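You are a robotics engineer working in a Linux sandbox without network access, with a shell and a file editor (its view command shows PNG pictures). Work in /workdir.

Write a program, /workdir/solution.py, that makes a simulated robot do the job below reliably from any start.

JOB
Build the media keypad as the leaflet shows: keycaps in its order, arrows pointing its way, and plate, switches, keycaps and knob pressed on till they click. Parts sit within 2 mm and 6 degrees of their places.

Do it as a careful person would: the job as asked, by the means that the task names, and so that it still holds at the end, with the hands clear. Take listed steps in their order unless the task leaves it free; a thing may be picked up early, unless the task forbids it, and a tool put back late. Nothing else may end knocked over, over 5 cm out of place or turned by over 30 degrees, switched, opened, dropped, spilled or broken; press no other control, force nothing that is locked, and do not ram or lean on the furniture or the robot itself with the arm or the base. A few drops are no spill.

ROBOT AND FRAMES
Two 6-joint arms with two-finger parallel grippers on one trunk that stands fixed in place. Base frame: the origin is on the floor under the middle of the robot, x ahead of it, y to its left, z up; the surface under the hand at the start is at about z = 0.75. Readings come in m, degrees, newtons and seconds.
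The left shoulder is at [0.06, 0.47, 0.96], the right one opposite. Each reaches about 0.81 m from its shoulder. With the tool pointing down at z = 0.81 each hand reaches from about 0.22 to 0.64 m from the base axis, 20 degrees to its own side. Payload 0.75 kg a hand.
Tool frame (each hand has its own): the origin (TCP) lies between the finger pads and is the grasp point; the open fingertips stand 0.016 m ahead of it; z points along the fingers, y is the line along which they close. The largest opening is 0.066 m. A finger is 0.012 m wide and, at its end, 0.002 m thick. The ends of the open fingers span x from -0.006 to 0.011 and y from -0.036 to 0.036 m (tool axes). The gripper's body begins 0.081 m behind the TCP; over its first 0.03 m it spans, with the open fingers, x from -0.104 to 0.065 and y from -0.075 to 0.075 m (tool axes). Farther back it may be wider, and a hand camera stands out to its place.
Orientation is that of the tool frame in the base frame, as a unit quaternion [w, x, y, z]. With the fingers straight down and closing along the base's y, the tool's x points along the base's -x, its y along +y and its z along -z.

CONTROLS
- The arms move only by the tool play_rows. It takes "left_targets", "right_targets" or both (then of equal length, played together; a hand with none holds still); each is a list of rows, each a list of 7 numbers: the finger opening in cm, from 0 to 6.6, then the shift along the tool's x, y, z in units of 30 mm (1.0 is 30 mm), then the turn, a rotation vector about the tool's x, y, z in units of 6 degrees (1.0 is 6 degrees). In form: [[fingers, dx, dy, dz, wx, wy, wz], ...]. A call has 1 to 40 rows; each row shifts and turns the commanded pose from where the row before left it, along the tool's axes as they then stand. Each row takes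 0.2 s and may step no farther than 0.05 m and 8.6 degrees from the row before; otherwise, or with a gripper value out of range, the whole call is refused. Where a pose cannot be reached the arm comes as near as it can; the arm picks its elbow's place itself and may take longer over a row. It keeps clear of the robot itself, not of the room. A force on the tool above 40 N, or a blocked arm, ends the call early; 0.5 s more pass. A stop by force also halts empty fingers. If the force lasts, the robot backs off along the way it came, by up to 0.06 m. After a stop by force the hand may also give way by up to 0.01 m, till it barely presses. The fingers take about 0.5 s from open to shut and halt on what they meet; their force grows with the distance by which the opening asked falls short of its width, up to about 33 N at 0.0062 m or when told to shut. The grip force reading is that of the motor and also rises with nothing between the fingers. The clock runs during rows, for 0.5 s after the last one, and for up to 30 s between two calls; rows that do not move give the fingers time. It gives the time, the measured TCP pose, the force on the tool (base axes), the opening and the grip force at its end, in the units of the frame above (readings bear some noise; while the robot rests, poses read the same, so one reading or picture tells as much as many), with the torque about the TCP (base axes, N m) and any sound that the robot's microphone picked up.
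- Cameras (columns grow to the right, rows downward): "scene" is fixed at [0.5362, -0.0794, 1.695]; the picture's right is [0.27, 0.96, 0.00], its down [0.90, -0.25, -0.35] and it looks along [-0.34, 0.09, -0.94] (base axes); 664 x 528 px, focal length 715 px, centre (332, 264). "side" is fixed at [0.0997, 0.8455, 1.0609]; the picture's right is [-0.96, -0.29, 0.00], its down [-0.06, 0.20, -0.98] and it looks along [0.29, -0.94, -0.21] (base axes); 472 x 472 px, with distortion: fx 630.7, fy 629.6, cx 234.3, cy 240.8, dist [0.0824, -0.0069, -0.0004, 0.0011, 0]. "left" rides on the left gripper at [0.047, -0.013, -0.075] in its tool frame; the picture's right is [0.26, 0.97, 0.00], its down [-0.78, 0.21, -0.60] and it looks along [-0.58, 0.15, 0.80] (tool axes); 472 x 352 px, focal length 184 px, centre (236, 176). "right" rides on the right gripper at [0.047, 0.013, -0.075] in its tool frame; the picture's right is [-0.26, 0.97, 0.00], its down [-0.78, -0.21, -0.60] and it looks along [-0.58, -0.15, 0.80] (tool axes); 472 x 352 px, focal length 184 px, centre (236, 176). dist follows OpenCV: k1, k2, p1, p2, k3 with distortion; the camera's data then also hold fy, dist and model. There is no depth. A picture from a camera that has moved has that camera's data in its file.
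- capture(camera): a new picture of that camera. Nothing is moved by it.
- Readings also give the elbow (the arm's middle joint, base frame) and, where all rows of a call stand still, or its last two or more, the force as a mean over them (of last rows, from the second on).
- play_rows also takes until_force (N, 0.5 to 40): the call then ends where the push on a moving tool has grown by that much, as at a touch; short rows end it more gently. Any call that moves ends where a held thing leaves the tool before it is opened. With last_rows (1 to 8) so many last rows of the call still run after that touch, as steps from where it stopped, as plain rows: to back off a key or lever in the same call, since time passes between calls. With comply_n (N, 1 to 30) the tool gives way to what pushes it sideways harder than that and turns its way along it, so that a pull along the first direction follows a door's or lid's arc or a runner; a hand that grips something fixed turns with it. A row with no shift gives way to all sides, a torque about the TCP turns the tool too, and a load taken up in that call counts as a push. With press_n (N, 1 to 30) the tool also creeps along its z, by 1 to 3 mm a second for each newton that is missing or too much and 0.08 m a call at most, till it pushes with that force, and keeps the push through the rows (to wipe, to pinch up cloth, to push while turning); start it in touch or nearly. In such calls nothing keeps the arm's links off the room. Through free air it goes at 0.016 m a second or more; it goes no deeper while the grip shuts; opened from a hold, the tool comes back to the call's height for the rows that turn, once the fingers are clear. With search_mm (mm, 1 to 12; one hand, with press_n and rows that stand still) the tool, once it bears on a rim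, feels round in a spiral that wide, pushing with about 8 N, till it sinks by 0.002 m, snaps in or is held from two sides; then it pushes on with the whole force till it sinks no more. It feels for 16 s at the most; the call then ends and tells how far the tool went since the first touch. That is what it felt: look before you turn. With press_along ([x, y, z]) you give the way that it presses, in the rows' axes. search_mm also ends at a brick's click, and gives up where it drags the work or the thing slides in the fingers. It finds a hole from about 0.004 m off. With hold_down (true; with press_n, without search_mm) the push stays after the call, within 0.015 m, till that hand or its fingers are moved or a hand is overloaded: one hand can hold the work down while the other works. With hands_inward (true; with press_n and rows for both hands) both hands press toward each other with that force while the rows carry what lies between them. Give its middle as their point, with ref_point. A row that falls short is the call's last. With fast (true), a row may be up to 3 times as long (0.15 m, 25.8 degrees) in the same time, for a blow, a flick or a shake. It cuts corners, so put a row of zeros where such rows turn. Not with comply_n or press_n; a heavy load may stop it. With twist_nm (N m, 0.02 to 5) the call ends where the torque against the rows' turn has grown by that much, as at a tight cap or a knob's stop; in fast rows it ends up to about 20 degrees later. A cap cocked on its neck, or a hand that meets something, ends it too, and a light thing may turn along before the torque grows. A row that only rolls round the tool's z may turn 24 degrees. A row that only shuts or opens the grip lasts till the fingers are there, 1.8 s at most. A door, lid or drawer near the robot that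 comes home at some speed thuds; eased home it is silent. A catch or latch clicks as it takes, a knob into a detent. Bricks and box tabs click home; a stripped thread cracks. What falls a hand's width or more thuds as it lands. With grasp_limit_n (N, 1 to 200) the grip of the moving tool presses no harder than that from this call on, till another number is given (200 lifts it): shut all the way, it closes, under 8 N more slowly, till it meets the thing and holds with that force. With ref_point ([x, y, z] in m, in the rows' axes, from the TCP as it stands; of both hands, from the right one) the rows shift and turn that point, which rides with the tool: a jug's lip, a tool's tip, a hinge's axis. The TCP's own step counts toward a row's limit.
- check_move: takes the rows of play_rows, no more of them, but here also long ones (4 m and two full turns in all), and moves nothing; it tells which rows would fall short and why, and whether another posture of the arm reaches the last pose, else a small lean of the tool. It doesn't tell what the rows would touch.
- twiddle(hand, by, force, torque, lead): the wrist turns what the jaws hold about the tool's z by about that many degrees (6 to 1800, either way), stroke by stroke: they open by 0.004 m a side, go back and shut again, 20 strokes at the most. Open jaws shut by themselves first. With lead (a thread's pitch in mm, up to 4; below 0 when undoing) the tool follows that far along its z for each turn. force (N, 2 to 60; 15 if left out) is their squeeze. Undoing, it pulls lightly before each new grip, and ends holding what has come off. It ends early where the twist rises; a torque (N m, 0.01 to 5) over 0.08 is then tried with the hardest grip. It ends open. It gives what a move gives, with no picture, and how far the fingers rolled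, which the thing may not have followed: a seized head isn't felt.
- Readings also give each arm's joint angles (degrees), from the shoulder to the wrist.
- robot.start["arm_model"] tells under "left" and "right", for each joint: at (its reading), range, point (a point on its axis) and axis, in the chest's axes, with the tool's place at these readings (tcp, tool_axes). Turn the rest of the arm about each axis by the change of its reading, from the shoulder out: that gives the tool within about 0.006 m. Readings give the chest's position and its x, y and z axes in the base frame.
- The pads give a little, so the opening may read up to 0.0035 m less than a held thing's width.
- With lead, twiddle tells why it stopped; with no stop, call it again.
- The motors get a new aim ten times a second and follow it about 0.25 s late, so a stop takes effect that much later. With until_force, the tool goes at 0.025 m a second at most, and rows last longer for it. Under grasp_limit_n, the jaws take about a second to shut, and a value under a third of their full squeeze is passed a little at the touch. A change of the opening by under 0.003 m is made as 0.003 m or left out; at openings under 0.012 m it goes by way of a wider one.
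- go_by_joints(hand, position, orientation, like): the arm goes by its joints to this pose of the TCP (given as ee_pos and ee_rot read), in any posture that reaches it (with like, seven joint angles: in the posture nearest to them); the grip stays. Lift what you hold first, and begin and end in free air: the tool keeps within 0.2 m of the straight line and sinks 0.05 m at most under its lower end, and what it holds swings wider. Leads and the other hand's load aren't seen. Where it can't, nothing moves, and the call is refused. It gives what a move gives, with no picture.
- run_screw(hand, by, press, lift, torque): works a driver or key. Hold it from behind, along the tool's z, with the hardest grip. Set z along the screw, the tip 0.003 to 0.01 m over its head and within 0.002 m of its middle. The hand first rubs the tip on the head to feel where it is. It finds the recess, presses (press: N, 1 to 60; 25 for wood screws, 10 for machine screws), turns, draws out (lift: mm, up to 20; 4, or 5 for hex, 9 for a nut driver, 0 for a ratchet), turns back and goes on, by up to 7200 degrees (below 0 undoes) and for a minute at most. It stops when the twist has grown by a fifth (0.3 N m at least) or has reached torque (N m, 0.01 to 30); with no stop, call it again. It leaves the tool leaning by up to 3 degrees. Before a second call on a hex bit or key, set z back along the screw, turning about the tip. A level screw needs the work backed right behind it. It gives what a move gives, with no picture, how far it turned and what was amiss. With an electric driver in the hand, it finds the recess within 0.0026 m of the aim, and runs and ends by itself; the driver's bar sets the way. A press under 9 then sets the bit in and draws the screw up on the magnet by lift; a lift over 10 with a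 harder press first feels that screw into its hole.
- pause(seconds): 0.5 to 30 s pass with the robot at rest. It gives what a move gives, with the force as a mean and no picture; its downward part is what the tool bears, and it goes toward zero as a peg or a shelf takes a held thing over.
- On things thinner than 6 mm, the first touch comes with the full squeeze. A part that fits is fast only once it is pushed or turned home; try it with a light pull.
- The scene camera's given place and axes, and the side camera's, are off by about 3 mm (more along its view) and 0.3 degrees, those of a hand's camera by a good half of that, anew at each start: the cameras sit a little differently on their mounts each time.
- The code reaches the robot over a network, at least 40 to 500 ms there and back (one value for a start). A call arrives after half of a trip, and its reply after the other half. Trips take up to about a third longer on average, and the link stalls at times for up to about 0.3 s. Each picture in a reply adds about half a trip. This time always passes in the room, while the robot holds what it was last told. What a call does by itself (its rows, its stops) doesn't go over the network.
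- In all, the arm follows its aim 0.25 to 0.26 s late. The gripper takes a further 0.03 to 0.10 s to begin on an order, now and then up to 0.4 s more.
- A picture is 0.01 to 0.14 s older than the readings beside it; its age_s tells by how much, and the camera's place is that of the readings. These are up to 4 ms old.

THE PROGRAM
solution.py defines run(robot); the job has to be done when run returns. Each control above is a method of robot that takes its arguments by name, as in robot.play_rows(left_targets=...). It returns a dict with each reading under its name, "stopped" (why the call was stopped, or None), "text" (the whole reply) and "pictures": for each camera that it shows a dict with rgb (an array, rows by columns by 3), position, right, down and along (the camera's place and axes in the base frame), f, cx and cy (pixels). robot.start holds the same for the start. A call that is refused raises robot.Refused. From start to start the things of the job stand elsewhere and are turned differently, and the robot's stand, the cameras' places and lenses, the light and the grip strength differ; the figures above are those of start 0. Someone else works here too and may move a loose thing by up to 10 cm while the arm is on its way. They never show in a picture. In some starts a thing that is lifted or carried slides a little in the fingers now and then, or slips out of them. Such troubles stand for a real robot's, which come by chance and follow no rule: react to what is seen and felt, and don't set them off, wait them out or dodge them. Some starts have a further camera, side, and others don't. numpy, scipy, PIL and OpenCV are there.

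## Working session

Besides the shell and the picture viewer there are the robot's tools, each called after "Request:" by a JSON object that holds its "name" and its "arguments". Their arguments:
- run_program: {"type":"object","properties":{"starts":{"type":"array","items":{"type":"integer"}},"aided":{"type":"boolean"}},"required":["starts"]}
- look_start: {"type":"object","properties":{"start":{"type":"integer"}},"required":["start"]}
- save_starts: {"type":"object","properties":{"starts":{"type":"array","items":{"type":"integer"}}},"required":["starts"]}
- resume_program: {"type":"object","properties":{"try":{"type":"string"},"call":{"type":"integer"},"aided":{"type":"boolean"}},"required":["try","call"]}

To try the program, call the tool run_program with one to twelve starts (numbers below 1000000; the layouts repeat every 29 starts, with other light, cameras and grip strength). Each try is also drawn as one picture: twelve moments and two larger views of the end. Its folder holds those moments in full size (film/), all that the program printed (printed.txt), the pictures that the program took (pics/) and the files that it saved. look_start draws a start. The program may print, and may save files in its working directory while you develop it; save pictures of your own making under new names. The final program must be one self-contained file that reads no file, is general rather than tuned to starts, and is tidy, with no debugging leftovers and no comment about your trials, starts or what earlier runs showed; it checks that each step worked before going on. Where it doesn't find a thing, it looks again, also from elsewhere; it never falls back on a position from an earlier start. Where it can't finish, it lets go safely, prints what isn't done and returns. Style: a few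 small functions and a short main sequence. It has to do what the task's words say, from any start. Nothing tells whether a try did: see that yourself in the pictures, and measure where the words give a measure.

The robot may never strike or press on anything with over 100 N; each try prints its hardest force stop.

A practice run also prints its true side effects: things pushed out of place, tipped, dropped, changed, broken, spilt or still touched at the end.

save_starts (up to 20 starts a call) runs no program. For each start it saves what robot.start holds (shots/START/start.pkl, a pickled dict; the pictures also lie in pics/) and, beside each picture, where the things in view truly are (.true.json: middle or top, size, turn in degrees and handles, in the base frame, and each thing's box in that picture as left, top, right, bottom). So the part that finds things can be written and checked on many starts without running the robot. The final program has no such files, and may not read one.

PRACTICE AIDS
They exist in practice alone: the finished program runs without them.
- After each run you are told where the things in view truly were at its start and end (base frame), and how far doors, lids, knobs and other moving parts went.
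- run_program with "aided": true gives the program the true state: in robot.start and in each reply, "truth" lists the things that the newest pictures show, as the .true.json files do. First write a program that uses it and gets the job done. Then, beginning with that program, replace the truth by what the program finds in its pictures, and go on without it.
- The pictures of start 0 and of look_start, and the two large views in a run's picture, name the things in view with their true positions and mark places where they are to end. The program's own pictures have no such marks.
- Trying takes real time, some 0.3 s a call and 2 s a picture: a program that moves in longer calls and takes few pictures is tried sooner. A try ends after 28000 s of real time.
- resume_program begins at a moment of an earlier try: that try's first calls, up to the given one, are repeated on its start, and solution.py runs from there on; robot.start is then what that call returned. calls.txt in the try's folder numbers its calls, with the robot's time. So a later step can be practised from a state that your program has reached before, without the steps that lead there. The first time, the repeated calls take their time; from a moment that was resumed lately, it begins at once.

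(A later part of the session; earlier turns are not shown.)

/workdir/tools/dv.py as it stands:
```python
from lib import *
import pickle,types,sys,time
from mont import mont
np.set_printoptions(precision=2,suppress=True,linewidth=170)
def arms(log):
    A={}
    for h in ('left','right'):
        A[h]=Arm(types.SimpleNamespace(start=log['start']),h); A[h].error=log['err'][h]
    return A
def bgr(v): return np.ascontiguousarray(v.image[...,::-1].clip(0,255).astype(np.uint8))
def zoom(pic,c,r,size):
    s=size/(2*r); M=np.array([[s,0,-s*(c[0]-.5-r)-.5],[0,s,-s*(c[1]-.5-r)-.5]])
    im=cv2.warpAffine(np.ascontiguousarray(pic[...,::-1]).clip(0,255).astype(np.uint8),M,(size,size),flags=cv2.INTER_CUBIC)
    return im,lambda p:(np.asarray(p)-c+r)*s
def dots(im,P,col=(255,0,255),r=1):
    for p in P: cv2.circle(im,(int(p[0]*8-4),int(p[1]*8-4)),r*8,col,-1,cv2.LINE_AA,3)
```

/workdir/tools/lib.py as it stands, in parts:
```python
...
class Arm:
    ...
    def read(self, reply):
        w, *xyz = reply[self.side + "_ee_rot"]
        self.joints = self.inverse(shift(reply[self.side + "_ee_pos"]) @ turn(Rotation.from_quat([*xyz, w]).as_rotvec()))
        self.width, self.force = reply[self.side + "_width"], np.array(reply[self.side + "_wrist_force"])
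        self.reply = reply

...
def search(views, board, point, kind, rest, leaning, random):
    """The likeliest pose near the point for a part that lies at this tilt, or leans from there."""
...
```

View /workdir/tmp/a.png

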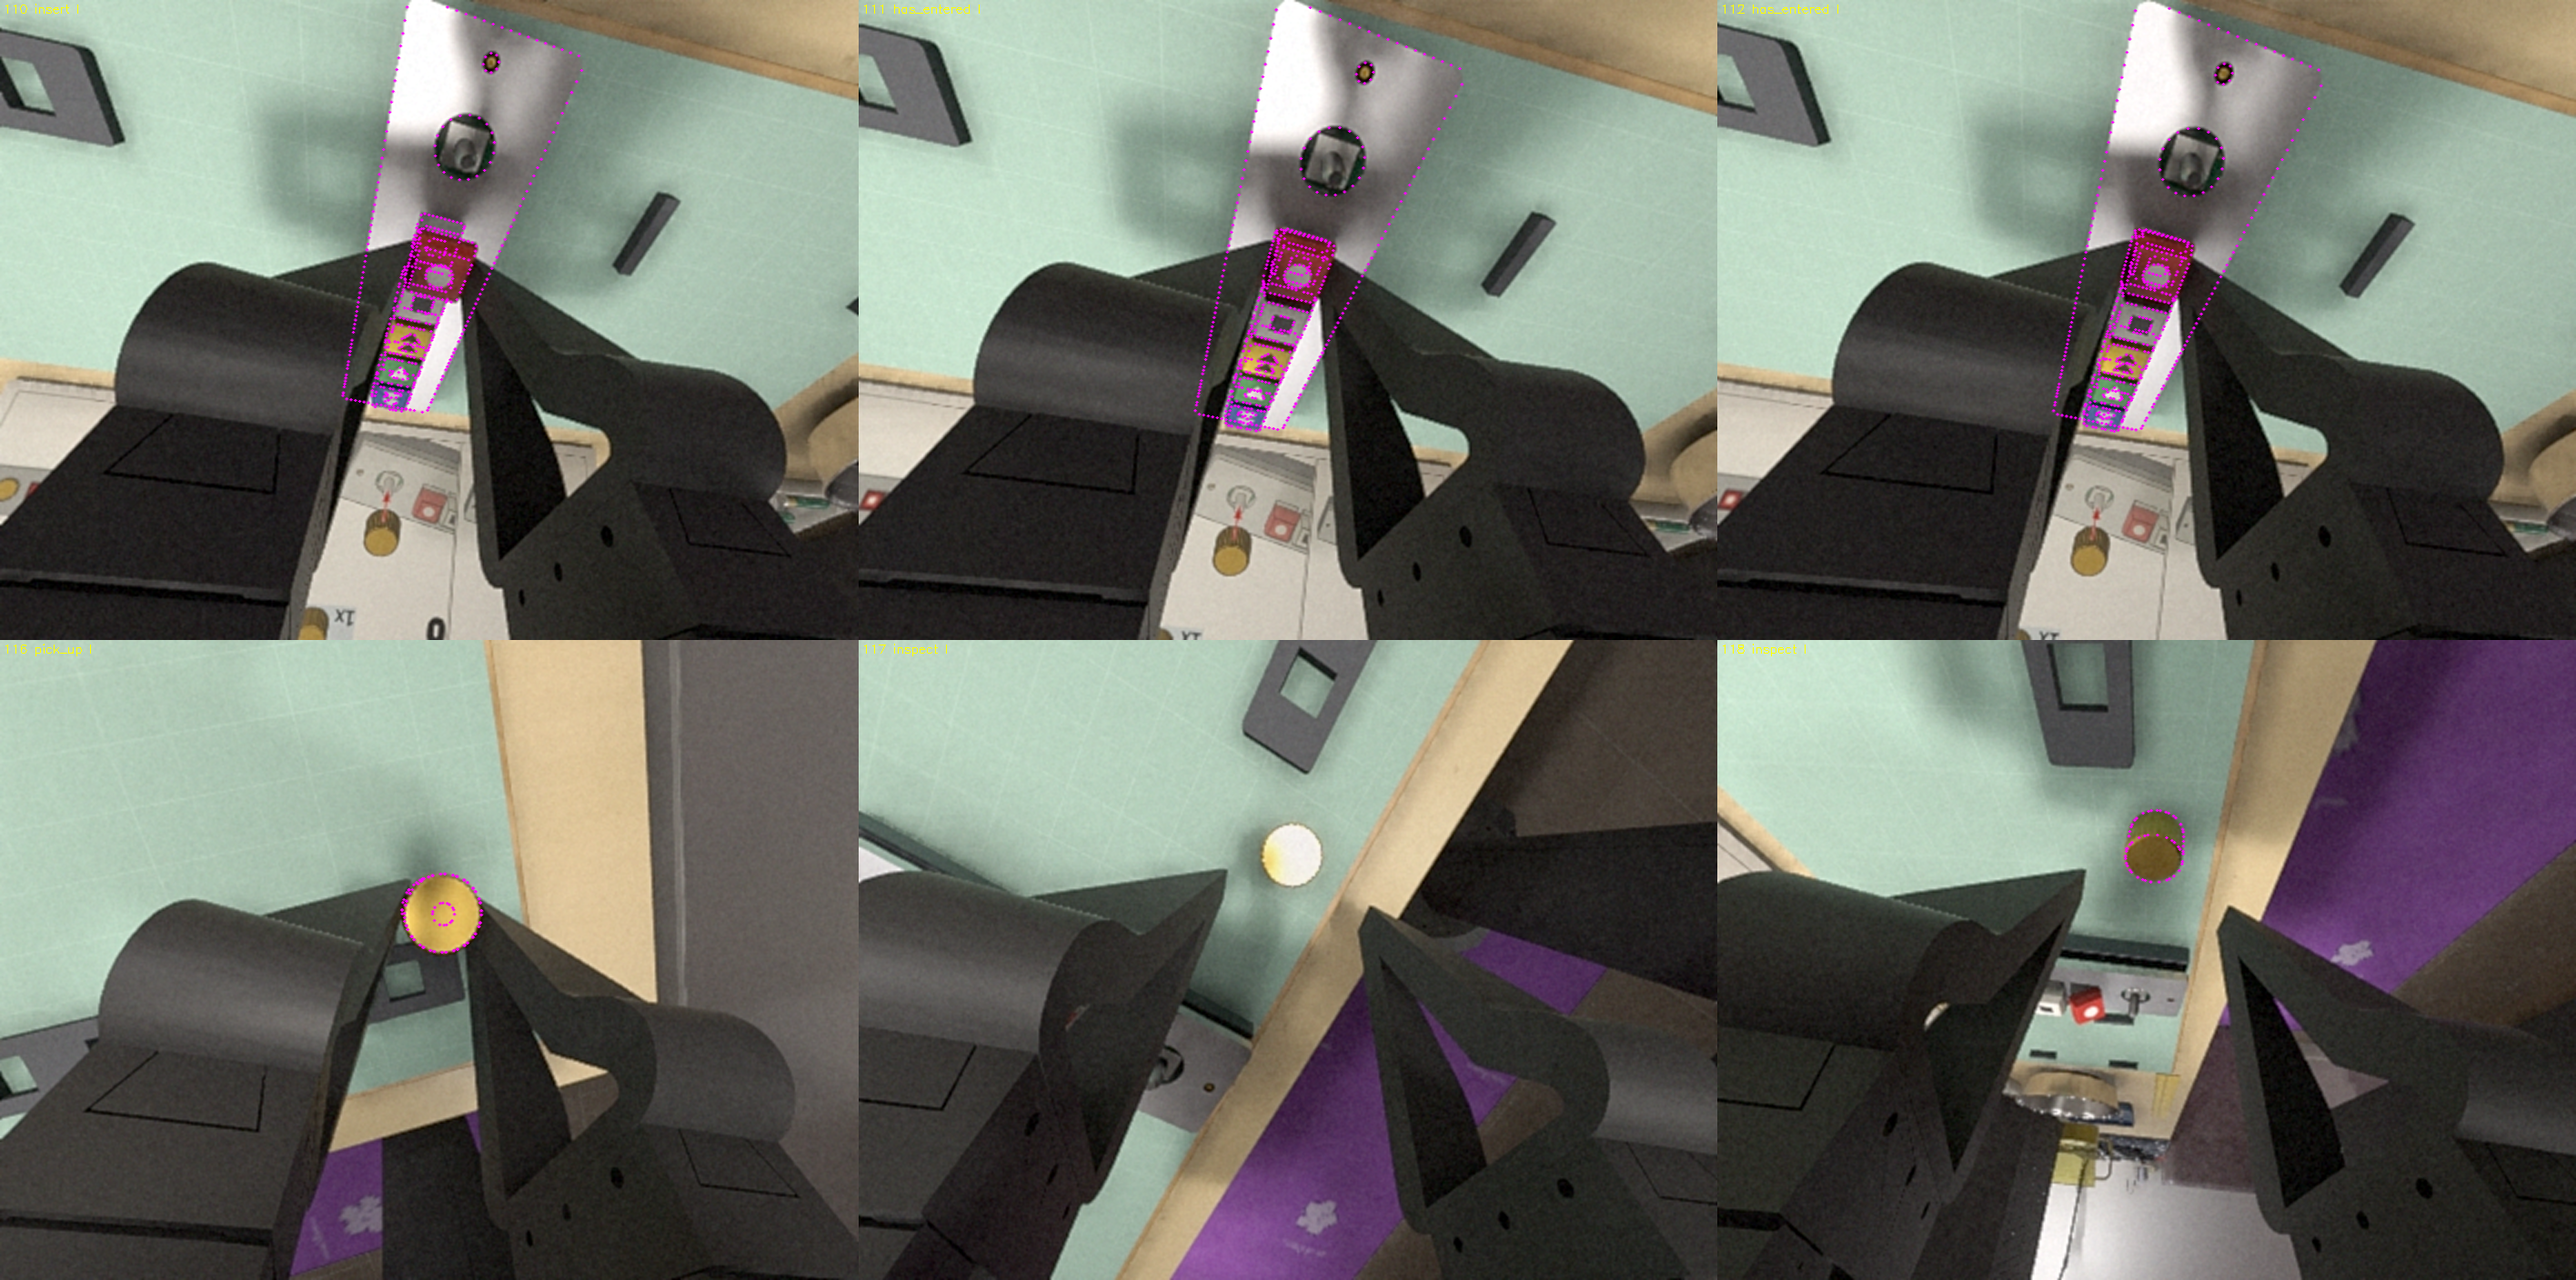

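```bash
cd /workdir; cat src/b_shapes.py | sed -n 60,173p; cat tools/pics.py
```

```text
RACK = oblong(190, 28, 165, -55)
STANDS = [oblong(5.4, 34, x, y) for x, y in ((-257, -45), (-133, -45), (-245, 45), (-145, 45))]
WALL_SPOTS = np.array([spot for outline in [RACK] + STANDS for spot in spots_along(outline)])
RACK_EDGES = np.vstack([rim(RACK, 6.2, 5)] + [rim(oblong(14.6, x=165 + 36 * i, y=-55), 6.2, 4) for i in range(-2, 3)])
KEY_X, KNOB_X = -16 + 19.05 * np.arange(-2, 3), 52
PIN_HOLES = [disc(4.3, x, corners=8) for x in (-73, 73)]
CASE_RIM = rim(oblong(159.5, 45.5), 13.4)
CASE_EDGES = np.vstack([CASE_RIM] + [rim(disc(5.3, x, y, 10), 19.2) for x in (-30, 30) for y in (-14, 14)])
CIRCUIT_EDGES = np.vstack([tinted(rim(oblong(154.3, 40.2), 1.6), [6, -5, 0])] + [rim(hole, 1.6) for hole in PIN_HOLES]
                          + [rim(oblong(*size, x), 1.6, 2) for x in KEY_X for size in ((3.2, 2.6), (12.7, 12.7), (15.3, 15.3))]
                          + [solid(oblong(12, x=KNOB_X), 1.6, oblong(12, x=KNOB_X), 8, 2)])
PLATE_EDGES = np.vstack([rim(outline, 5, 2.5) for outline in [oblong(160.3, 46.3), disc(17.8, KNOB_X)] + PIN_HOLES
                         + [oblong(14.05, x=x) for x in KEY_X]])

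# Colours as (log red/green, log blue/green), measured from neutral grey.
MINT, WOOD, PLYWOOD = np.array([[-0.2, -0.06], [0.09, -0.24], [0.26, -0.42]])
HUES = dict(blue=(-0.45, 0.5), green=(-0.62, -0.5), yellow=(0.2, -0.95), red=(0.9, -0.05), orange=(0.68, -0.34))
PAINTS = list(HUES) + ["white", "black", "ground"]
INKS = dict(white=(0.33, 0.33, 0.33), black=(-1, 0, 0), orange=(1, 0, -1))      # how a mark stands out in log red, green, blue


def within(outline, points):
    sides, offsets = np.roll(outline, -1, 0) - outline, points[:, None, :2] - outline
    return (sides[:, 0] * offsets[..., 1] >= sides[:, 1] * offsets[..., 0]).all(1)


def face(outline, z, up, paint, marks=(), spacing=1.0):
    """Rows of point, normal times area and paint for a level face that bears marks (outline, paint)."""
    grid = np.stack(np.meshgrid(*[np.arange(-11.5, 12) * spacing] * 2), -1).reshape(-1, 2)
    grid = grid[within(outline, grid)]
    paints = np.full(len(grid), PAINTS.index(paint))
    for shape, ink in marks:
        paints[within(shape, grid)] = PAINTS.index(ink)
    return np.c_[at_height(grid, z), np.tile(up * Z * spacing ** 2, (len(grid), 1)), paints]


def walls(lower, z0, upper, z1, paint):
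    """Rows like those of `face`, for the walls between two outlines."""
    low, high, rows = at_height(lower, z0), at_height(upper, z1), []
    for i in range(len(low)):
        along, up = (low[i] - low[i - 1] + high[i] - high[i - 1]) / 2 / MM, (high[i] - low[i]) / MM
        counts = [int(np.linalg.norm(side) / 1.3) + 1 for side in (along, up)]
        for u, v in itertools.product(*[(np.arange(count) + 0.5) / count for count in counts]):
            point = (1 - v) * (u * low[i] + (1 - u) * low[i - 1]) + v * (u * high[i] + (1 - u) * high[i - 1])
            rows.append([*point, *np.cross(along, up) / np.prod(counts), PAINTS.index(paint)])
    return np.array(rows)


def arrow(back, tip, half):
    return np.array([[back, -half], [tip, 0], [back, half]])[::1 if tip > back else -1]


@dataclass(eq=False)
class Kind:
    """A kind of small part. Its frame lies in the middle of its underside, with x toward the knob's end."""
    name: str
    edges: np.ndarray
    skin: np.ndarray
    marked: np.ndarray      # the face that bears its mark
    aliases: np.ndarray     # the turns of it that only the mark tells apart
    corners: np.ndarray
    width: float
    middle: float           # the height of its middle
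    rests: tuple            # the tilts at which it lies still
    turns: int              # in how many ways it fits its place
    hold: float             # the height of the fingertips on it when it is fitted
    entry: float            # how far above its seat it meets the keypad
    play: float             # how far from its seat it may look once it has entered
    seat: float             # the height of its seat over the underside of the case
    top: float              # the height of the face on which it may be pressed


PROPPED = 100               # the tilt of a keycap that stands on its side, which it does only against a wall


def keycap(colour, ink, symbol, turns):
    body = oblong(18.1), 0, oblong(15.6), 9
    top = face(body[2], 9, 1, colour, [(mark, ink) for mark in symbol])
    edges = [solid(*body, 1.5), rim(oblong(16), 0, 2.5, -Z), rim(disc(5.5, corners=8), 1, 1, -Z)]
    return Kind(colour + " keycap", np.vstack(edges + [rim(mark, 9, 1.5) for mark in symbol]),
                np.vstack([walls(*body, colour), face(body[0], 0, -1, colour), top]), top, QUARTER_TURNS[:4 // turns],
                np.vstack([at_height(*body[:2]), at_height(*body[2:])]), width=18, middle=4.5, rests=(0, PROPPED, 180),
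                turns=turns, hold=2, entry=4.5, play=2.3, seat=31.1, top=9)


def key_switch():
    base, lid, stem = (oblong(12.6), 0, oblong(14.6), 5), (oblong(15.6), 5.2, oblong(13.2), 11.7), (oblong(4), 11.7, oblong(4), 15)
    top = face(lid[2], 11.7, 1, "white", [(oblong(6.2), "orange")])
    edges = [solid(*lid, 1.5), rim(oblong(6.2), 11.8, 1.5), rim(base[0], 0, 1.5, -Z)]
    skin = [walls(*base, "black"), face(base[0], 0, -1, "black"), walls(*lid, "white"), walls(*stem, "orange"), top]
    corners = [at_height(*level) for level in (base[:2], lid[:2], lid[2:], (disc(4.2, corners=4), 15))]
    return Kind("switch", np.vstack(edges), np.vstack(skin), top, QUARTER_TURNS[:1], np.vstack(corners), width=15.6, middle=7,
                rests=(0, 73, 104, 146), turns=4, hold=6.2, entry=5, play=4.6, seat=20.6, top=12)


def knob():
    body = disc(22), 0, disc(22.1), 15.7
    underside = face(body[0], 0, -1, "yellow", [(disc(6.5), "black")], 1.5)
    skin = [walls(*body, "yellow"), face(body[2], 15.7, 1, "yellow", spacing=1.5), underside]
    return Kind("knob", np.vstack([solid(*body, 1.8, True), rim(disc(6.5, corners=10), 0, 1, -Z)]), np.vstack(skin), underside,
                np.array([np.eye(4), shift(15.7 * MM * Z) @ about(Y, np.pi)]),
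                np.vstack([at_height(*body[:2]), at_height(*body[2:])]), width=22, middle=8, rests=(0, 90, 180),
                turns=24, hold=4, entry=12, play=5, seat=26.6, top=15.7)


SWITCH, KNOB = key_switch(), knob()
KEYCAPS = [keycap("blue", "white", [arrow(5.2, 0, 4.3), arrow(0, -5.2, 4.3)], 1),
           keycap("green", "white", [arrow(-3.5, 4.7, 4.6)], 1),
           keycap("yellow", "black", [arrow(-5.2, 0, 4.3), arrow(0, 5.2, 4.3)], 1),
           keycap("white", "black", [oblong(7.2)], 4),
           keycap("red", "white", [disc(8)], 4)]
KINDS = [SWITCH, *KEYCAPS, KNOB]


from dv import *
import glob
# run tags scale cols [crop radius]
d=sorted(glob.glob(f'/workdir/runs/{sys.argv[1]}*'),key=len)[0]
P=pickle.load(open(d+'/pics.pkl','rb')); tags=sys.argv[2].split(','); ims=[]; k=float(sys.argv[3])
for i,(tag,pic,C,T,w,truth,fits,side) in enumerate(P):
    if tag in tags or str(i) in tags or tags==['all'] or any('-' in t and int(t.split('-')[0])<=i<=int(t.split('-')[1]) for t in tags):
        im=255*(pic['rgb']/255.)**.8; v=View(pic,C)
        if len(sys.argv)>5 and T is None: continue
        if len(sys.argv)>5:
            c=v.project(fits[0][2][:3,3] if fits and np.ptp(fits[0][0][:,0])<.05 else carry(T,[0.005,0,.035])); r=int(sys.argv[5]); im,f=zoom(im,c,r,int(2*r*k))
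        else: im=cv2.resize(im[...,::-1].astype(np.uint8),None,fx=k,fy=k,interpolation=cv2.INTER_CUBIC); f=lambda p:p*k
        for e,g,p in fits: dots(im,f(seen_edges(v,e,inv(C)@p)[1]),(255,0,255),1)
        cv2.putText(im,f'{i} {tag} {side[0]}',(3,14),0,.45,(0,255,255),1); ims.append(im)
mont(ims,int(sys.argv[4]),'/workdir/tmp/a.png')
```

```bash
cd /workdir; ins(){ awk -v pat="$2" '$0~"> fit_small.*"pat{f=1;next} /> fit_small/{f=0} f' runs/$1/out.txt | grep -E "pick_up|width|seen|< lower|has_entered (T|F)|push (14|32)|heard|press_on|slide" | cut -c1-120; }; ins 085_start457 "switch -16" | head -70; echo; ins 085_start463 "switch -16"; echo; ins 085_start464 "switch -54" | tail -32
```

```text
  > pick_up #546 t863  left Thing(switch [371.  62. 768.] T0)
   slide [1.2 -0.4 1.6 0.1 0.8 0.1] F [-2.4  2.7  2.7]
   width 0.0145
   seen [-0.38  0.08 10.99] hold 3.5
    slide [-0.3 0.3 -2.1 -0.0 0.1 -0.0] F [0.2 1.1 5.8]
    slide [-0.9 -0.4 -6.1 0.2 -0.1 -0.0] F [ 0.   0.9 12.2]
   < lower 5.145
    seen [-0.49  0.49  5.31] hold 3.0
   < has_entered False
   seen [-0.02 -1.17 11.13] hold 3.3
    slide [-0.8 -0.1 -2.7 0.1 -0.2 -0.1] F [-9.6  9.2  5.1]
    slide [-1.4 -0.6 -6.6 0.2 -0.2 -0.0] F [-7.7  7.9 10.7]
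   < lower 5.699
    seen [-1.05  0.53  4.99] hold 3.3
   < has_entered False
   seen [-0.44 -0.3   9.94] hold 3.1
    slide [0.2 -0.8 -2.8 -0.0 0.2 -0.0] F [ 1.7 -2.4  7.8]
    slide [-0.6 -1.7 -6.9 0.4 0.0 -0.2] F [-0.2 -0.9 11.2]
   < lower 5.932
    seen [0.74 2.08 5.97] hold 2.3
   < has_entered False
   seen [ 1.39 -0.92 10.07] hold 2.1
    slide [-1.4 -1.6 -4.2 0.3 -0.3 -0.4] F [-9.3  7.6  6.4]
    slide [-1.9 -2.1 -8.1 0.4 -0.4 -0.2] F [ 1.9 -1.8 12.4]
   < lower 7.103
    seen [-1.32  1.45  5.52] hold 2.6
   < has_entered False
   seen [ 1.06 -1.66  8.64] hold 2.6
    slide [-0.3 0.0 -3.1 -0.1 -0.0 -0.1] F [-5.7  4.   7.2]
    slide [-1.5 -1.6 -6.8 0.4 -0.3 0.0] F [ 2.4 -3.2 13.7]
   < lower 5.830
    seen [-1.17  1.5   5.28] hold 3.0
   < has_entered False
   seen [-0.47 -0.15  9.14] hold 2.9
    slide [0.4 -0.4 -3.6 0.1 0.0 -0.0] F [-1.2  0.3  8.2]
    slide [-0.1 -0.9 -7.6 0.2 -0.2 -0.0] F [-3.2  2.  13.4]
   < lower 6.622
    seen [1.05 0.73 6.17] hold 2.2
   < has_entered False
   seen [0.54 0.76 9.15] hold 2.5
    slide [-0.7 0.1 -3.1 -0.1 0.1 -0.1] F [-3.4  4.2  6.9]
    slide [-0.9 0.1 -7.1 -0.1 0.1 -0.1] F [-3.6  3.7 11.1]
   < lower 6.120
    seen [-1.05 -0.22  5.43] hold 2.8
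   < has_entered False
   seen [ 1.56 -3.23  6.25] hold 2.4
    slide [0.3 0.8 -3.3 -0.1 0.2 0.0] F [-4.6  4.6  7.2]
    slide [-0.7 -0.4 -7.1 0.3 -0.1 0.0] F [-2.2  2.2 11.8]
   < lower 6.076
    seen [-0.68  1.36  5.65] hold 2.6
   < has_entered False
   seen [-0.44 -0.07  9.21] hold 2.6
    slide [-0.6 0.1 -3.3 -0.0 -0.0 0.0] F [-8.4  7.9  7.7]
    slide [-0.9 -0.2 -7.2 0.0 -0.1 -0.3] F [-4.6  5.8 12.1]
   < lower 6.243
    seen [ 0.09 -0.51  5.9 ] hold 2.4
   < has_entered True
   push 14 [-0.0 0.0 -0.1 0.1 0.1 -0.2] F [-4.7  5.6 10.5]
   push 32 [-0.4 0.4 -0.1 0.3 0.5 -0.5] F [-5.3  6.3 26.4]
    seen [-0.2  -0.86  5.99] hold 2.6
   < has_entered True
   > press_on #635 t978 left 5.600
    slide [-0.3 -0.1 -4.4 0.1 -0.1 0.2] F [-4.7  4.4  8.8]
    !! 645 ['heard: snap'] None [3.2, -1.8, 13.5]
    push 14 [-0.2 0.5 0.8 -0.2 -0.0 0.1] F [ 3.2 -1.8 13.5]
   < press_on True

  > pick_up #245 t372  left Thing(switch [457.   0. 768.] T0)
   slide [1.6 0.3 0.2 0.0 0.2 -0.1] F [-10.2  12.6   3.3]
   width 0.0143
   slide [-0.0 0.0 -1.1 0.2 -0.0 0.1] F [ 2.2 -3.1  7. ]
  > pick_up #269 t410  left Thing(switch [374. 222. 768.] T0)
   slide [0.9 1.8 0.7 -0.5 0.2 0.3] F [-4.   2.9  3.7]
   width 0.0143
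   seen [-0.15  1.32  9.53] hold 4.9
    slide [0.1 0.1 0.0 -0.2 -0.0 0.0] F [ 1.2 -1.4  3.5]
    slide [-0.1 0.0 -2.3 -0.2 -0.0 -0.0] F [-0.6  0.   7.1]
   < lower 1.275
    seen [-1.2   0.06  2.51] hold 4.6
   < has_entered True
   push 14 [-0.0 -0.1 -0.0 0.1 0.1 -0.0] F [-1.6  1.9 12.2]
   push 32 [-0.1 -0.2 0.2 0.0 0.2 -0.0] F [ 4.5 -2.9 29. ]
    seen [ 0.25 -0.3   3.04] hold 5.0
   < has_entered True
   > press_on #296 t447 left 5.600
    slide [0.3 -0.2 -2.1 0.2 0.2 -0.0] F [ 0.3 -1.1  4.9]
    !! 302 ['heard: snap'] None [-1.0, 0.5, 8.6]
    push 14 [-0.4 0.3 1.3 -0.1 -0.1 -0.0] F [-1.   0.5  8.6]
   < press_on True

    slide [1.1 0.6 -3.1 -0.1 0.2 -0.0] F [-6.9  7.9  6.1]
    slide [1.1 0.7 -6.9 -0.3 0.1 -0.1] F [ 1.7 -1.9 11.3]
   < lower 5.885
    seen [-0.51  0.59  5.54] hold 2.7
   < has_entered False
   seen [-0.46  0.65  8.63] hold 2.7
    slide [0.1 -0.2 -2.9 -0.0 -0.1 -0.1] F [ 2.6 -2.1  8.9]
    slide [0.7 0.4 -6.7 -0.3 0.1 -0.1] F [ 0.4 -1.1 11.9]
   < lower 5.674
    seen [-1.03  0.09  5.52] hold 2.7
   < has_entered False
   seen [ 0.16 -1.93  8.46] hold 2.7
    slide [1.9 2.8 -3.6 -0.2 0.2 0.2] F [-4.7  5.4  4.7]
    slide [2.2 3.2 -7.5 -0.5 0.4 0.1] F [ 1.3 -1.6 10.7]
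   < lower 6.498
    seen [-2.75  4.46  6.13] hold 2.7
   < has_entered False
   seen [-0.27  1.1   6.61] hold 2.6
    slide [0.4 0.4 -2.7 -0.0 0.1 0.1] F [ 4.7 -5.1  7.7]
    slide [0.8 1.4 -6.6 -0.3 0.3 0.1] F [ 1.4 -1.  12.5]
   < lower 5.553
    seen [-0.6   0.57  5.58] hold 2.7
   < has_entered True
   push 14 [0.0 -0.0 -0.0 -0.1 0.1 -0.0] F [ 0.7 -1.5 13.7]
   push 32 [-0.0 -0.1 0.1 0.2 0.3 0.5] F [-2.6  1.1 27.8]
    seen [-0.68  0.67  5.73] hold 2.7
   < has_entered True
   > press_on #290 t496 left 5.600
    slide [0.6 0.1 -3.9 -0.3 0.2 -0.1] F [ 1.5 -0.8  9.8]
    !! 297 ['heard: snap'] None [4.7, -5.6, 12.7]
    push 14 [-0.1 -0.2 0.9 0.0 0.0 -0.0] F [ 4.7 -5.6 12.7]
   < press_on True
```

```bash
cd /workdir/tools; cat > t_deep.py <<'EOF'
import glob,re,sys,numpy as np
for d in sorted(sum([glob.glob('/workdir/runs/'+a+'*') for a in sys.argv[1:]],[])):
    try: L=open(d+'/out.txt').read().split('\n')
    except: continue
    out=[]
    for i,l in enumerate(L):
        if '> insert' in l and 'switch' in [x for x in L[:i] if '> fit_small' in x][-1]:
            dep=len(l)-len(l.lstrip()); j=i+1
            while j<len(L) and len(L[j])-len(L[j].lstrip())>dep: j+=1
            blk=L[i:j]; k=max(n for n in range(i) if '> pick_up' in L[n]); pk=L[k:i]
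            w=[float(x.split()[1]) for x in pk if x.strip().startswith('width')][0]*1000
            sz=[float(x.split('[')[1].split()[2]) for x in pk if x.strip().startswith('slide')][0]
            h=[float(x.split('hold')[1]) for x in blk if 'seen' in x]; lo=[float(x.split()[-1]) for x in blk if '< lower' in x]
            T=re.search(r'T(\d+)\)',L[k])[1]
            out.append('%s w%.1f z%+.1f h%4.1f l%4.1f n%d%s'%('u' if int(T)<20 else 't',w,sz,h[0] if h else -9,min(lo) if lo else -9,len(lo),'P' if any('press_on' in x for x in blk) else ' '))
    print(d[14:17],d[-3:],' |'.join(out))
EOF
python3 t_deep.py 081 082 085
```

```text
081 430 u w14.1 z+0.7 h 7.0 l 0.7 n1  |u w13.6 z+0.3 h 7.4 l 1.2 n1  |u w13.8 z+0.6 h 6.2 l 2.3 n1  |u w14.4 z-2.4 h 4.3 l-0.0 n1P |u w13.4 z-0.8 h 7.4 l 1.1 n1 
081 431 u w13.8 z-0.1 h 6.9 l 1.2 n1  |u w13.6 z-0.5 h 7.7 l 2.6 n2  |u w14.5 z-2.4 h 6.1 l 1.9 n2  |u w14.5 z+0.9 h 5.7 l 1.1 n1  |u w14.5 z+3.2 h 4.8 l 0.7 n1P
081 432 u w13.7 z-0.0 h 7.4 l 0.9 n1  |u w13.9 z-0.0 h 7.3 l 1.2 n1P |u w14.0 z-0.2 h 6.7 l 0.4 n1  |u w14.4 z-1.6 h 5.5 l 0.7 n1  |u w13.9 z+0.9 h 7.3 l 0.4 n1 
081 433 u w13.9 z+1.4 h 6.6 l 0.4 n1  |u w13.2 z+0.3 h 7.8 l 1.8 n1  |u w13.5 z-0.7 h 8.0 l 1.5 n1  |u w13.5 z-1.1 h 6.8 l 0.7 n1  |u w13.5 z+0.1 h 7.4 l 0.9 n1 
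081 434 u w13.5 z-0.5 h 8.3 l 1.1 n1  |u w14.0 z-1.3 h 7.5 l 0.9 n1  |u w14.0 z+1.2 h 7.3 l 1.1 n3  |u w13.0 z-0.8 h 8.8 l 3.3 n1  |u w13.3 z-1.0 h 8.9 l 1.4 n4 
081 435 u w14.3 z+2.4 h 4.3 l 2.0 n2P |u w14.3 z+0.2 h 6.1 l-0.1 n1  |u w13.9 z-0.4 h 7.4 l 2.5 n3  |u w14.3 z+0.1 h 6.2 l 0.5 n1  |u w13.9 z-0.7 h 8.4 l 0.1 n1 
081 436 u w13.7 z-0.3 h 7.9 l 1.2 n1  |u w14.4 z+0.7 h 5.9 l 1.3 n1  |u w14.0 z-0.0 h 6.6 l 2.8 n2  |u w14.4 z+0.8 h 6.5 l 1.0 n1  |u w13.7 z-1.0 h 7.8 l 0.7 n1 
081 437 u w14.3 z-0.4 h 6.9 l 1.6 n3  |u w14.3 z-0.2 h 6.2 l 2.2 n1  |u w14.3 z-0.4 h 6.7 l 1.1 n1  |u w14.3 z-1.1 h 5.4 l 1.2 n1P |u w14.3 z+1.5 h 5.3 l 1.1 n1 
081 438 u w14.4 z+0.9 h 6.1 l 0.5 n1P |u w13.8 z-1.6 h 7.1 l 1.3 n1  |u w14.4 z+1.1 h 6.0 l 1.0 n1  |u w14.4 z+1.5 h 4.8 l 0.8 n1  |u w13.8 z+0.3 h 7.4 l 1.4 n2 
081 439 u w14.3 z-1.0 h 7.0 l 1.7 n1  |u w14.3 z+0.2 h 6.7 l 0.2 n1  |u w13.8 z-2.1 h 8.9 l 0.6 n1  |u w14.3 z-0.0 h 6.9 l 0.7 n1  |u w14.3 z-0.5 h 7.5 l 0.8 n1 
081 440 u w14.5 z-0.9 h 7.7 l 0.4 n1  |u w14.5 z+1.3 h 6.0 l 2.4 n2P |u w14.4 z+0.5 h 6.4 l 2.2 n2  |u w14.4 z+0.4 h 5.8 l 3.0 n3P |u w14.4 z-2.9 h 5.6 l 1.8 n1P
081 441 u w14.4 z-0.2 h 7.1 l 1.0 n1  |u w14.4 z+0.4 h 6.3 l 1.0 n1  |u w14.4 z+0.8 h 4.7 l 3.2 n1P |u w14.2 z-0.6 h 7.5 l 1.9 n2  |u w14.4 z+0.8 h 4.6 l 1.5 n1P
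082 442 u w12.9 z+0.3 h 6.9 l 1.4 n1  |u w13.3 z-0.2 h-9.0 l-9.0 n0  |u w12.9 z-2.5 h 7.8 l 1.5 n1  |u w14.3 z+1.5 h 4.7 l 1.4 n1  |u w13.3 z-0.0 h 6.7 l 2.8 n1  |u w13.3 z+0.8 h 6.9 l 1.4 n1 
082 443 u w14.4 z+0.7 h 6.6 l 0.1 n1  |u w14.1 z+0.4 h 6.7 l 0.7 n1  |u w14.4 z+0.7 h 6.9 l-0.1 n1  |u w13.7 z-0.3 h 7.4 l 1.4 n2  |u w13.7 z+0.3 h 7.2 l 0.7 n1 
082 444 u w13.0 z-1.5 h 7.9 l 4.0 n1P |u w13.0 z+0.0 h 7.4 l 1.6 n1  |u w13.7 z+0.6 h 6.3 l 1.0 n2  |u w14.6 z-1.5 h 5.7 l 0.5 n1  |u w12.8 z-0.8 h 8.5 l 1.4 n2 
082 445 u w14.0 z-0.2 h 6.7 l 1.1 n1  |u w14.4 z-1.0 h 6.8 l 0.5 n1  |u w13.9 z-0.1 h 6.8 l 1.2 n1  |u w14.4 z-1.2 h 6.3 l 0.9 n1  |u w14.4 z+0.8 h 6.4 l 0.4 n1 
082 446 u w13.9 z+0.6 h 7.5 l-0.8 n1  |u w13.9 z+0.8 h 7.0 l 0.5 n1  |u w13.9 z+0.7 h 7.6 l 1.3 n1  |u w14.5 z-2.0 h 5.3 l 1.0 n1  |u w13.9 z+0.5 h 7.3 l 0.9 n1 
082 447 u w14.5 z+1.7 h 5.4 l 0.7 n1P |u w14.5 z-0.6 h 6.7 l 0.9 n2  |u w14.5 z-1.5 h 6.4 l 0.9 n2  |u w14.5 z+0.3 h 6.7 l 0.4 n1  |u w14.1 z-0.3 h 7.2 l 0.5 n1 
082 448 u w14.4 z+1.0 h 6.2 l 0.9 n1  |u w14.4 z+0.8 h 6.5 l 0.7 n1  |u w14.0 z+0.1 h 8.5 l 0.4 n1  |u w14.4 z-0.0 h 7.8 l 0.7 n1  |u w14.4 z+0.4 h 7.4 l 0.1 n1 
082 449 u w14.4 z-0.1 h 6.3 l 0.1 n1  |u w13.9 z-0.7 h 7.6 l 0.5 n1  |u w14.4 z+1.1 h 5.7 l 0.4 n1  |u w14.4 z+0.2 h 5.6 l 1.1 n1  |u w14.4 z+3.2 h 4.0 l 2.1 n1P
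082 450 u w14.4 z+0.3 h 6.5 l 0.1 n1  |u w14.4 z-0.7 h 6.3 l 0.8 n1  |u w14.4 z+1.0 h 4.8 l 2.4 n1P |u w14.4 z+0.5 h 6.9 l-0.0 n1P |u w14.4 z-0.7 h 8.8 l 0.2 n1 
082 451 u w14.0 z+0.4 h 7.2 l 1.2 n2  |u w13.4 z-0.1 h 8.0 l 1.7 n2  |u w13.6 z-1.2 h-9.0 l-9.0 n0 
082 452 u w14.3 z+0.3 h 7.1 l 1.0 n1  |u w14.1 z-0.1 h 7.4 l 1.2 n1  |u w14.4 z+0.2 h 6.7 l 2.4 n2  |u w13.9 z-0.0 h 7.9 l 0.8 n1  |u w14.4 z+1.1 h 6.8 l 0.2 n1 
082 453 u w14.4 z-0.6 h 4.8 l 1.3 n1  |u w13.4 z-0.5 h 7.7 l 1.7 n2  |u w13.8 z-1.3 h 6.9 l 1.5 n1  |u w13.8 z+0.3 h 6.8 l 1.2 n1  |u w13.4 z+0.6 h 6.8 l 1.9 n1 
085 454 u w14.4 z+0.0 h 5.3 l 1.7 n1  |u w14.0 z-0.8 h 6.7 l 1.1 n1  |u w14.4 z+0.2 h 6.1 l 0.7 n1  |u w14.4 z+0.4 h 4.9 l 1.2 n1  |u w14.4 z-0.8 h 7.0 l 0.8 n1 
085 455 u w14.4 z+1.6 h 4.3 l 0.9 n1P |u w14.4 z+1.0 h 4.6 l 0.8 n1P |u w14.4 z+0.4 h 5.5 l 0.4 n1  |u w14.4 z+0.4 h 5.2 l 1.1 n1  |u w14.4 z-0.0 h 5.5 l 0.6 n1 
085 456 u w14.4 z-1.0 h 5.9 l 2.4 n3  |u w14.4 z+0.0 h 2.6 l 4.5 n5P |u w14.4 z+0.7 h 5.1 l 3.0 n2P |u w14.4 z-0.7 h 5.9 l 1.0 n1  |u w14.4 z-0.8 h 6.1 l 2.2 n3 
085 457 u w14.5 z-1.2 h 4.6 l 3.7 n3P |u w14.5 z-0.6 h 6.3 l 3.2 n2P |u w14.5 z+1.6 h 3.5 l 5.1 n9P |u w14.5 z-0.2 h 6.3 l 1.7 n1P |u w14.5 z+0.3 h 5.5 l 1.8 n2P
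085 458 u w14.4 z+0.6 h 5.0 l 4.1 n1P |u w14.4 z-0.6 h 5.3 l 2.0 n2  |u w14.4 z-0.7 h 3.9 l 3.0 n1P |u w14.4 z+0.3 h 4.7 l 2.6 n1  |u w14.4 z+1.6 h 4.3 l 2.0 n1P
085 459 u w14.4 z-0.1 h 6.3 l 0.6 n1  |u w14.4 z+2.1 h 4.1 l 1.9 n1P |u w14.4 z-1.6 h 4.8 l 2.4 n1P |u w14.6 z-1.0 h 6.6 l 0.1 n1  |u w14.4 z+1.1 h 4.0 l 2.0 n1P
085 460 u w14.5 z-0.2 h 4.8 l 1.4 n1  |u w13.8 z-0.7 h 6.9 l 0.9 n1  |u w14.0 z-0.8 h 6.3 l 1.1 n1  |u w14.5 z+0.3 h 5.5 l 1.2 n1  |u w14.0 z-0.0 h 6.5 l 1.2 n1 
085 461 u w14.4 z-0.4 h 6.4 l 0.3 n1  |u w14.4 z+1.0 h 4.0 l 1.2 n1P |u w14.4 z-0.1 h 6.1 l-0.3 n1  |u w14.4 z+0.6 h 5.7 l 1.3 n1P |u w14.4 z+0.8 h 5.7 l 0.1 n1 
085 462 u w14.5 z-0.5 h 6.3 l 0.1 n1  |u w14.5 z-0.2 h 6.2 l-0.2 n1  |u w14.5 z-4.2 h 4.8 l 0.9 n1P |u w14.5 z-0.0 h 6.0 l 0.4 n1  |u w14.5 z+0.6 h 5.8 l 0.3 n1P
085 463 u w14.3 z+1.8 h 4.3 l 2.6 n2P |u w14.3 z+0.2 h 5.3 l 1.2 n1P |u w14.3 z+0.7 h 4.9 l 1.3 n1P |u w14.3 z+1.1 h 4.2 l 2.5 n1P |u w14.3 z+0.6 h 5.8 l 1.7 n2P
085 464 u w14.4 z+0.1 h 4.0 l 3.6 n9P |u w14.4 z-0.2 h 5.8 l 1.3 n1P |u w14.4 z-0.1 h 5.7 l 1.2 n1P |u w14.4 z-0.3 h 6.4 l 1.3 n1P |u w14.4 z+0.4 h 4.9 l 2.7 n1P
085 465 u w13.7 z-0.8 h 7.1 l 0.4 n1  |u w14.4 z-0.4 h 5.8 l 1.1 n1  |u w14.4 z+1.1 h 4.3 l 2.7 n1P |u w14.4 z+1.0 h 3.4 l 2.0 n1P |u w14.0 z-0.6 h 6.7 l 0.9 n1 
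```

```bash
cd /workdir/tools; python3 pics.py 085_start464 117-121 1.4 3 2>&1 | tail -3; sed -n 1,3p ../runs/085_start464/calls.txt | cut -c1-300; grep -E "^ *78[3-9]" ../runs/085_start464/calls.txt | cut -c1-400
```

```text
1 2.4 s go_by_joints
2 3.5 s go_by_joints
3 5.8 s go_by_joints
783 1371.8 s capture
784 1373.8 s play_rows
785 1375.7 s play_rows
786 1377.5 s play_rows
787 1378.6 s play_rows
788 1379.8 s play_rows
789 1381.4 s play_rows
```

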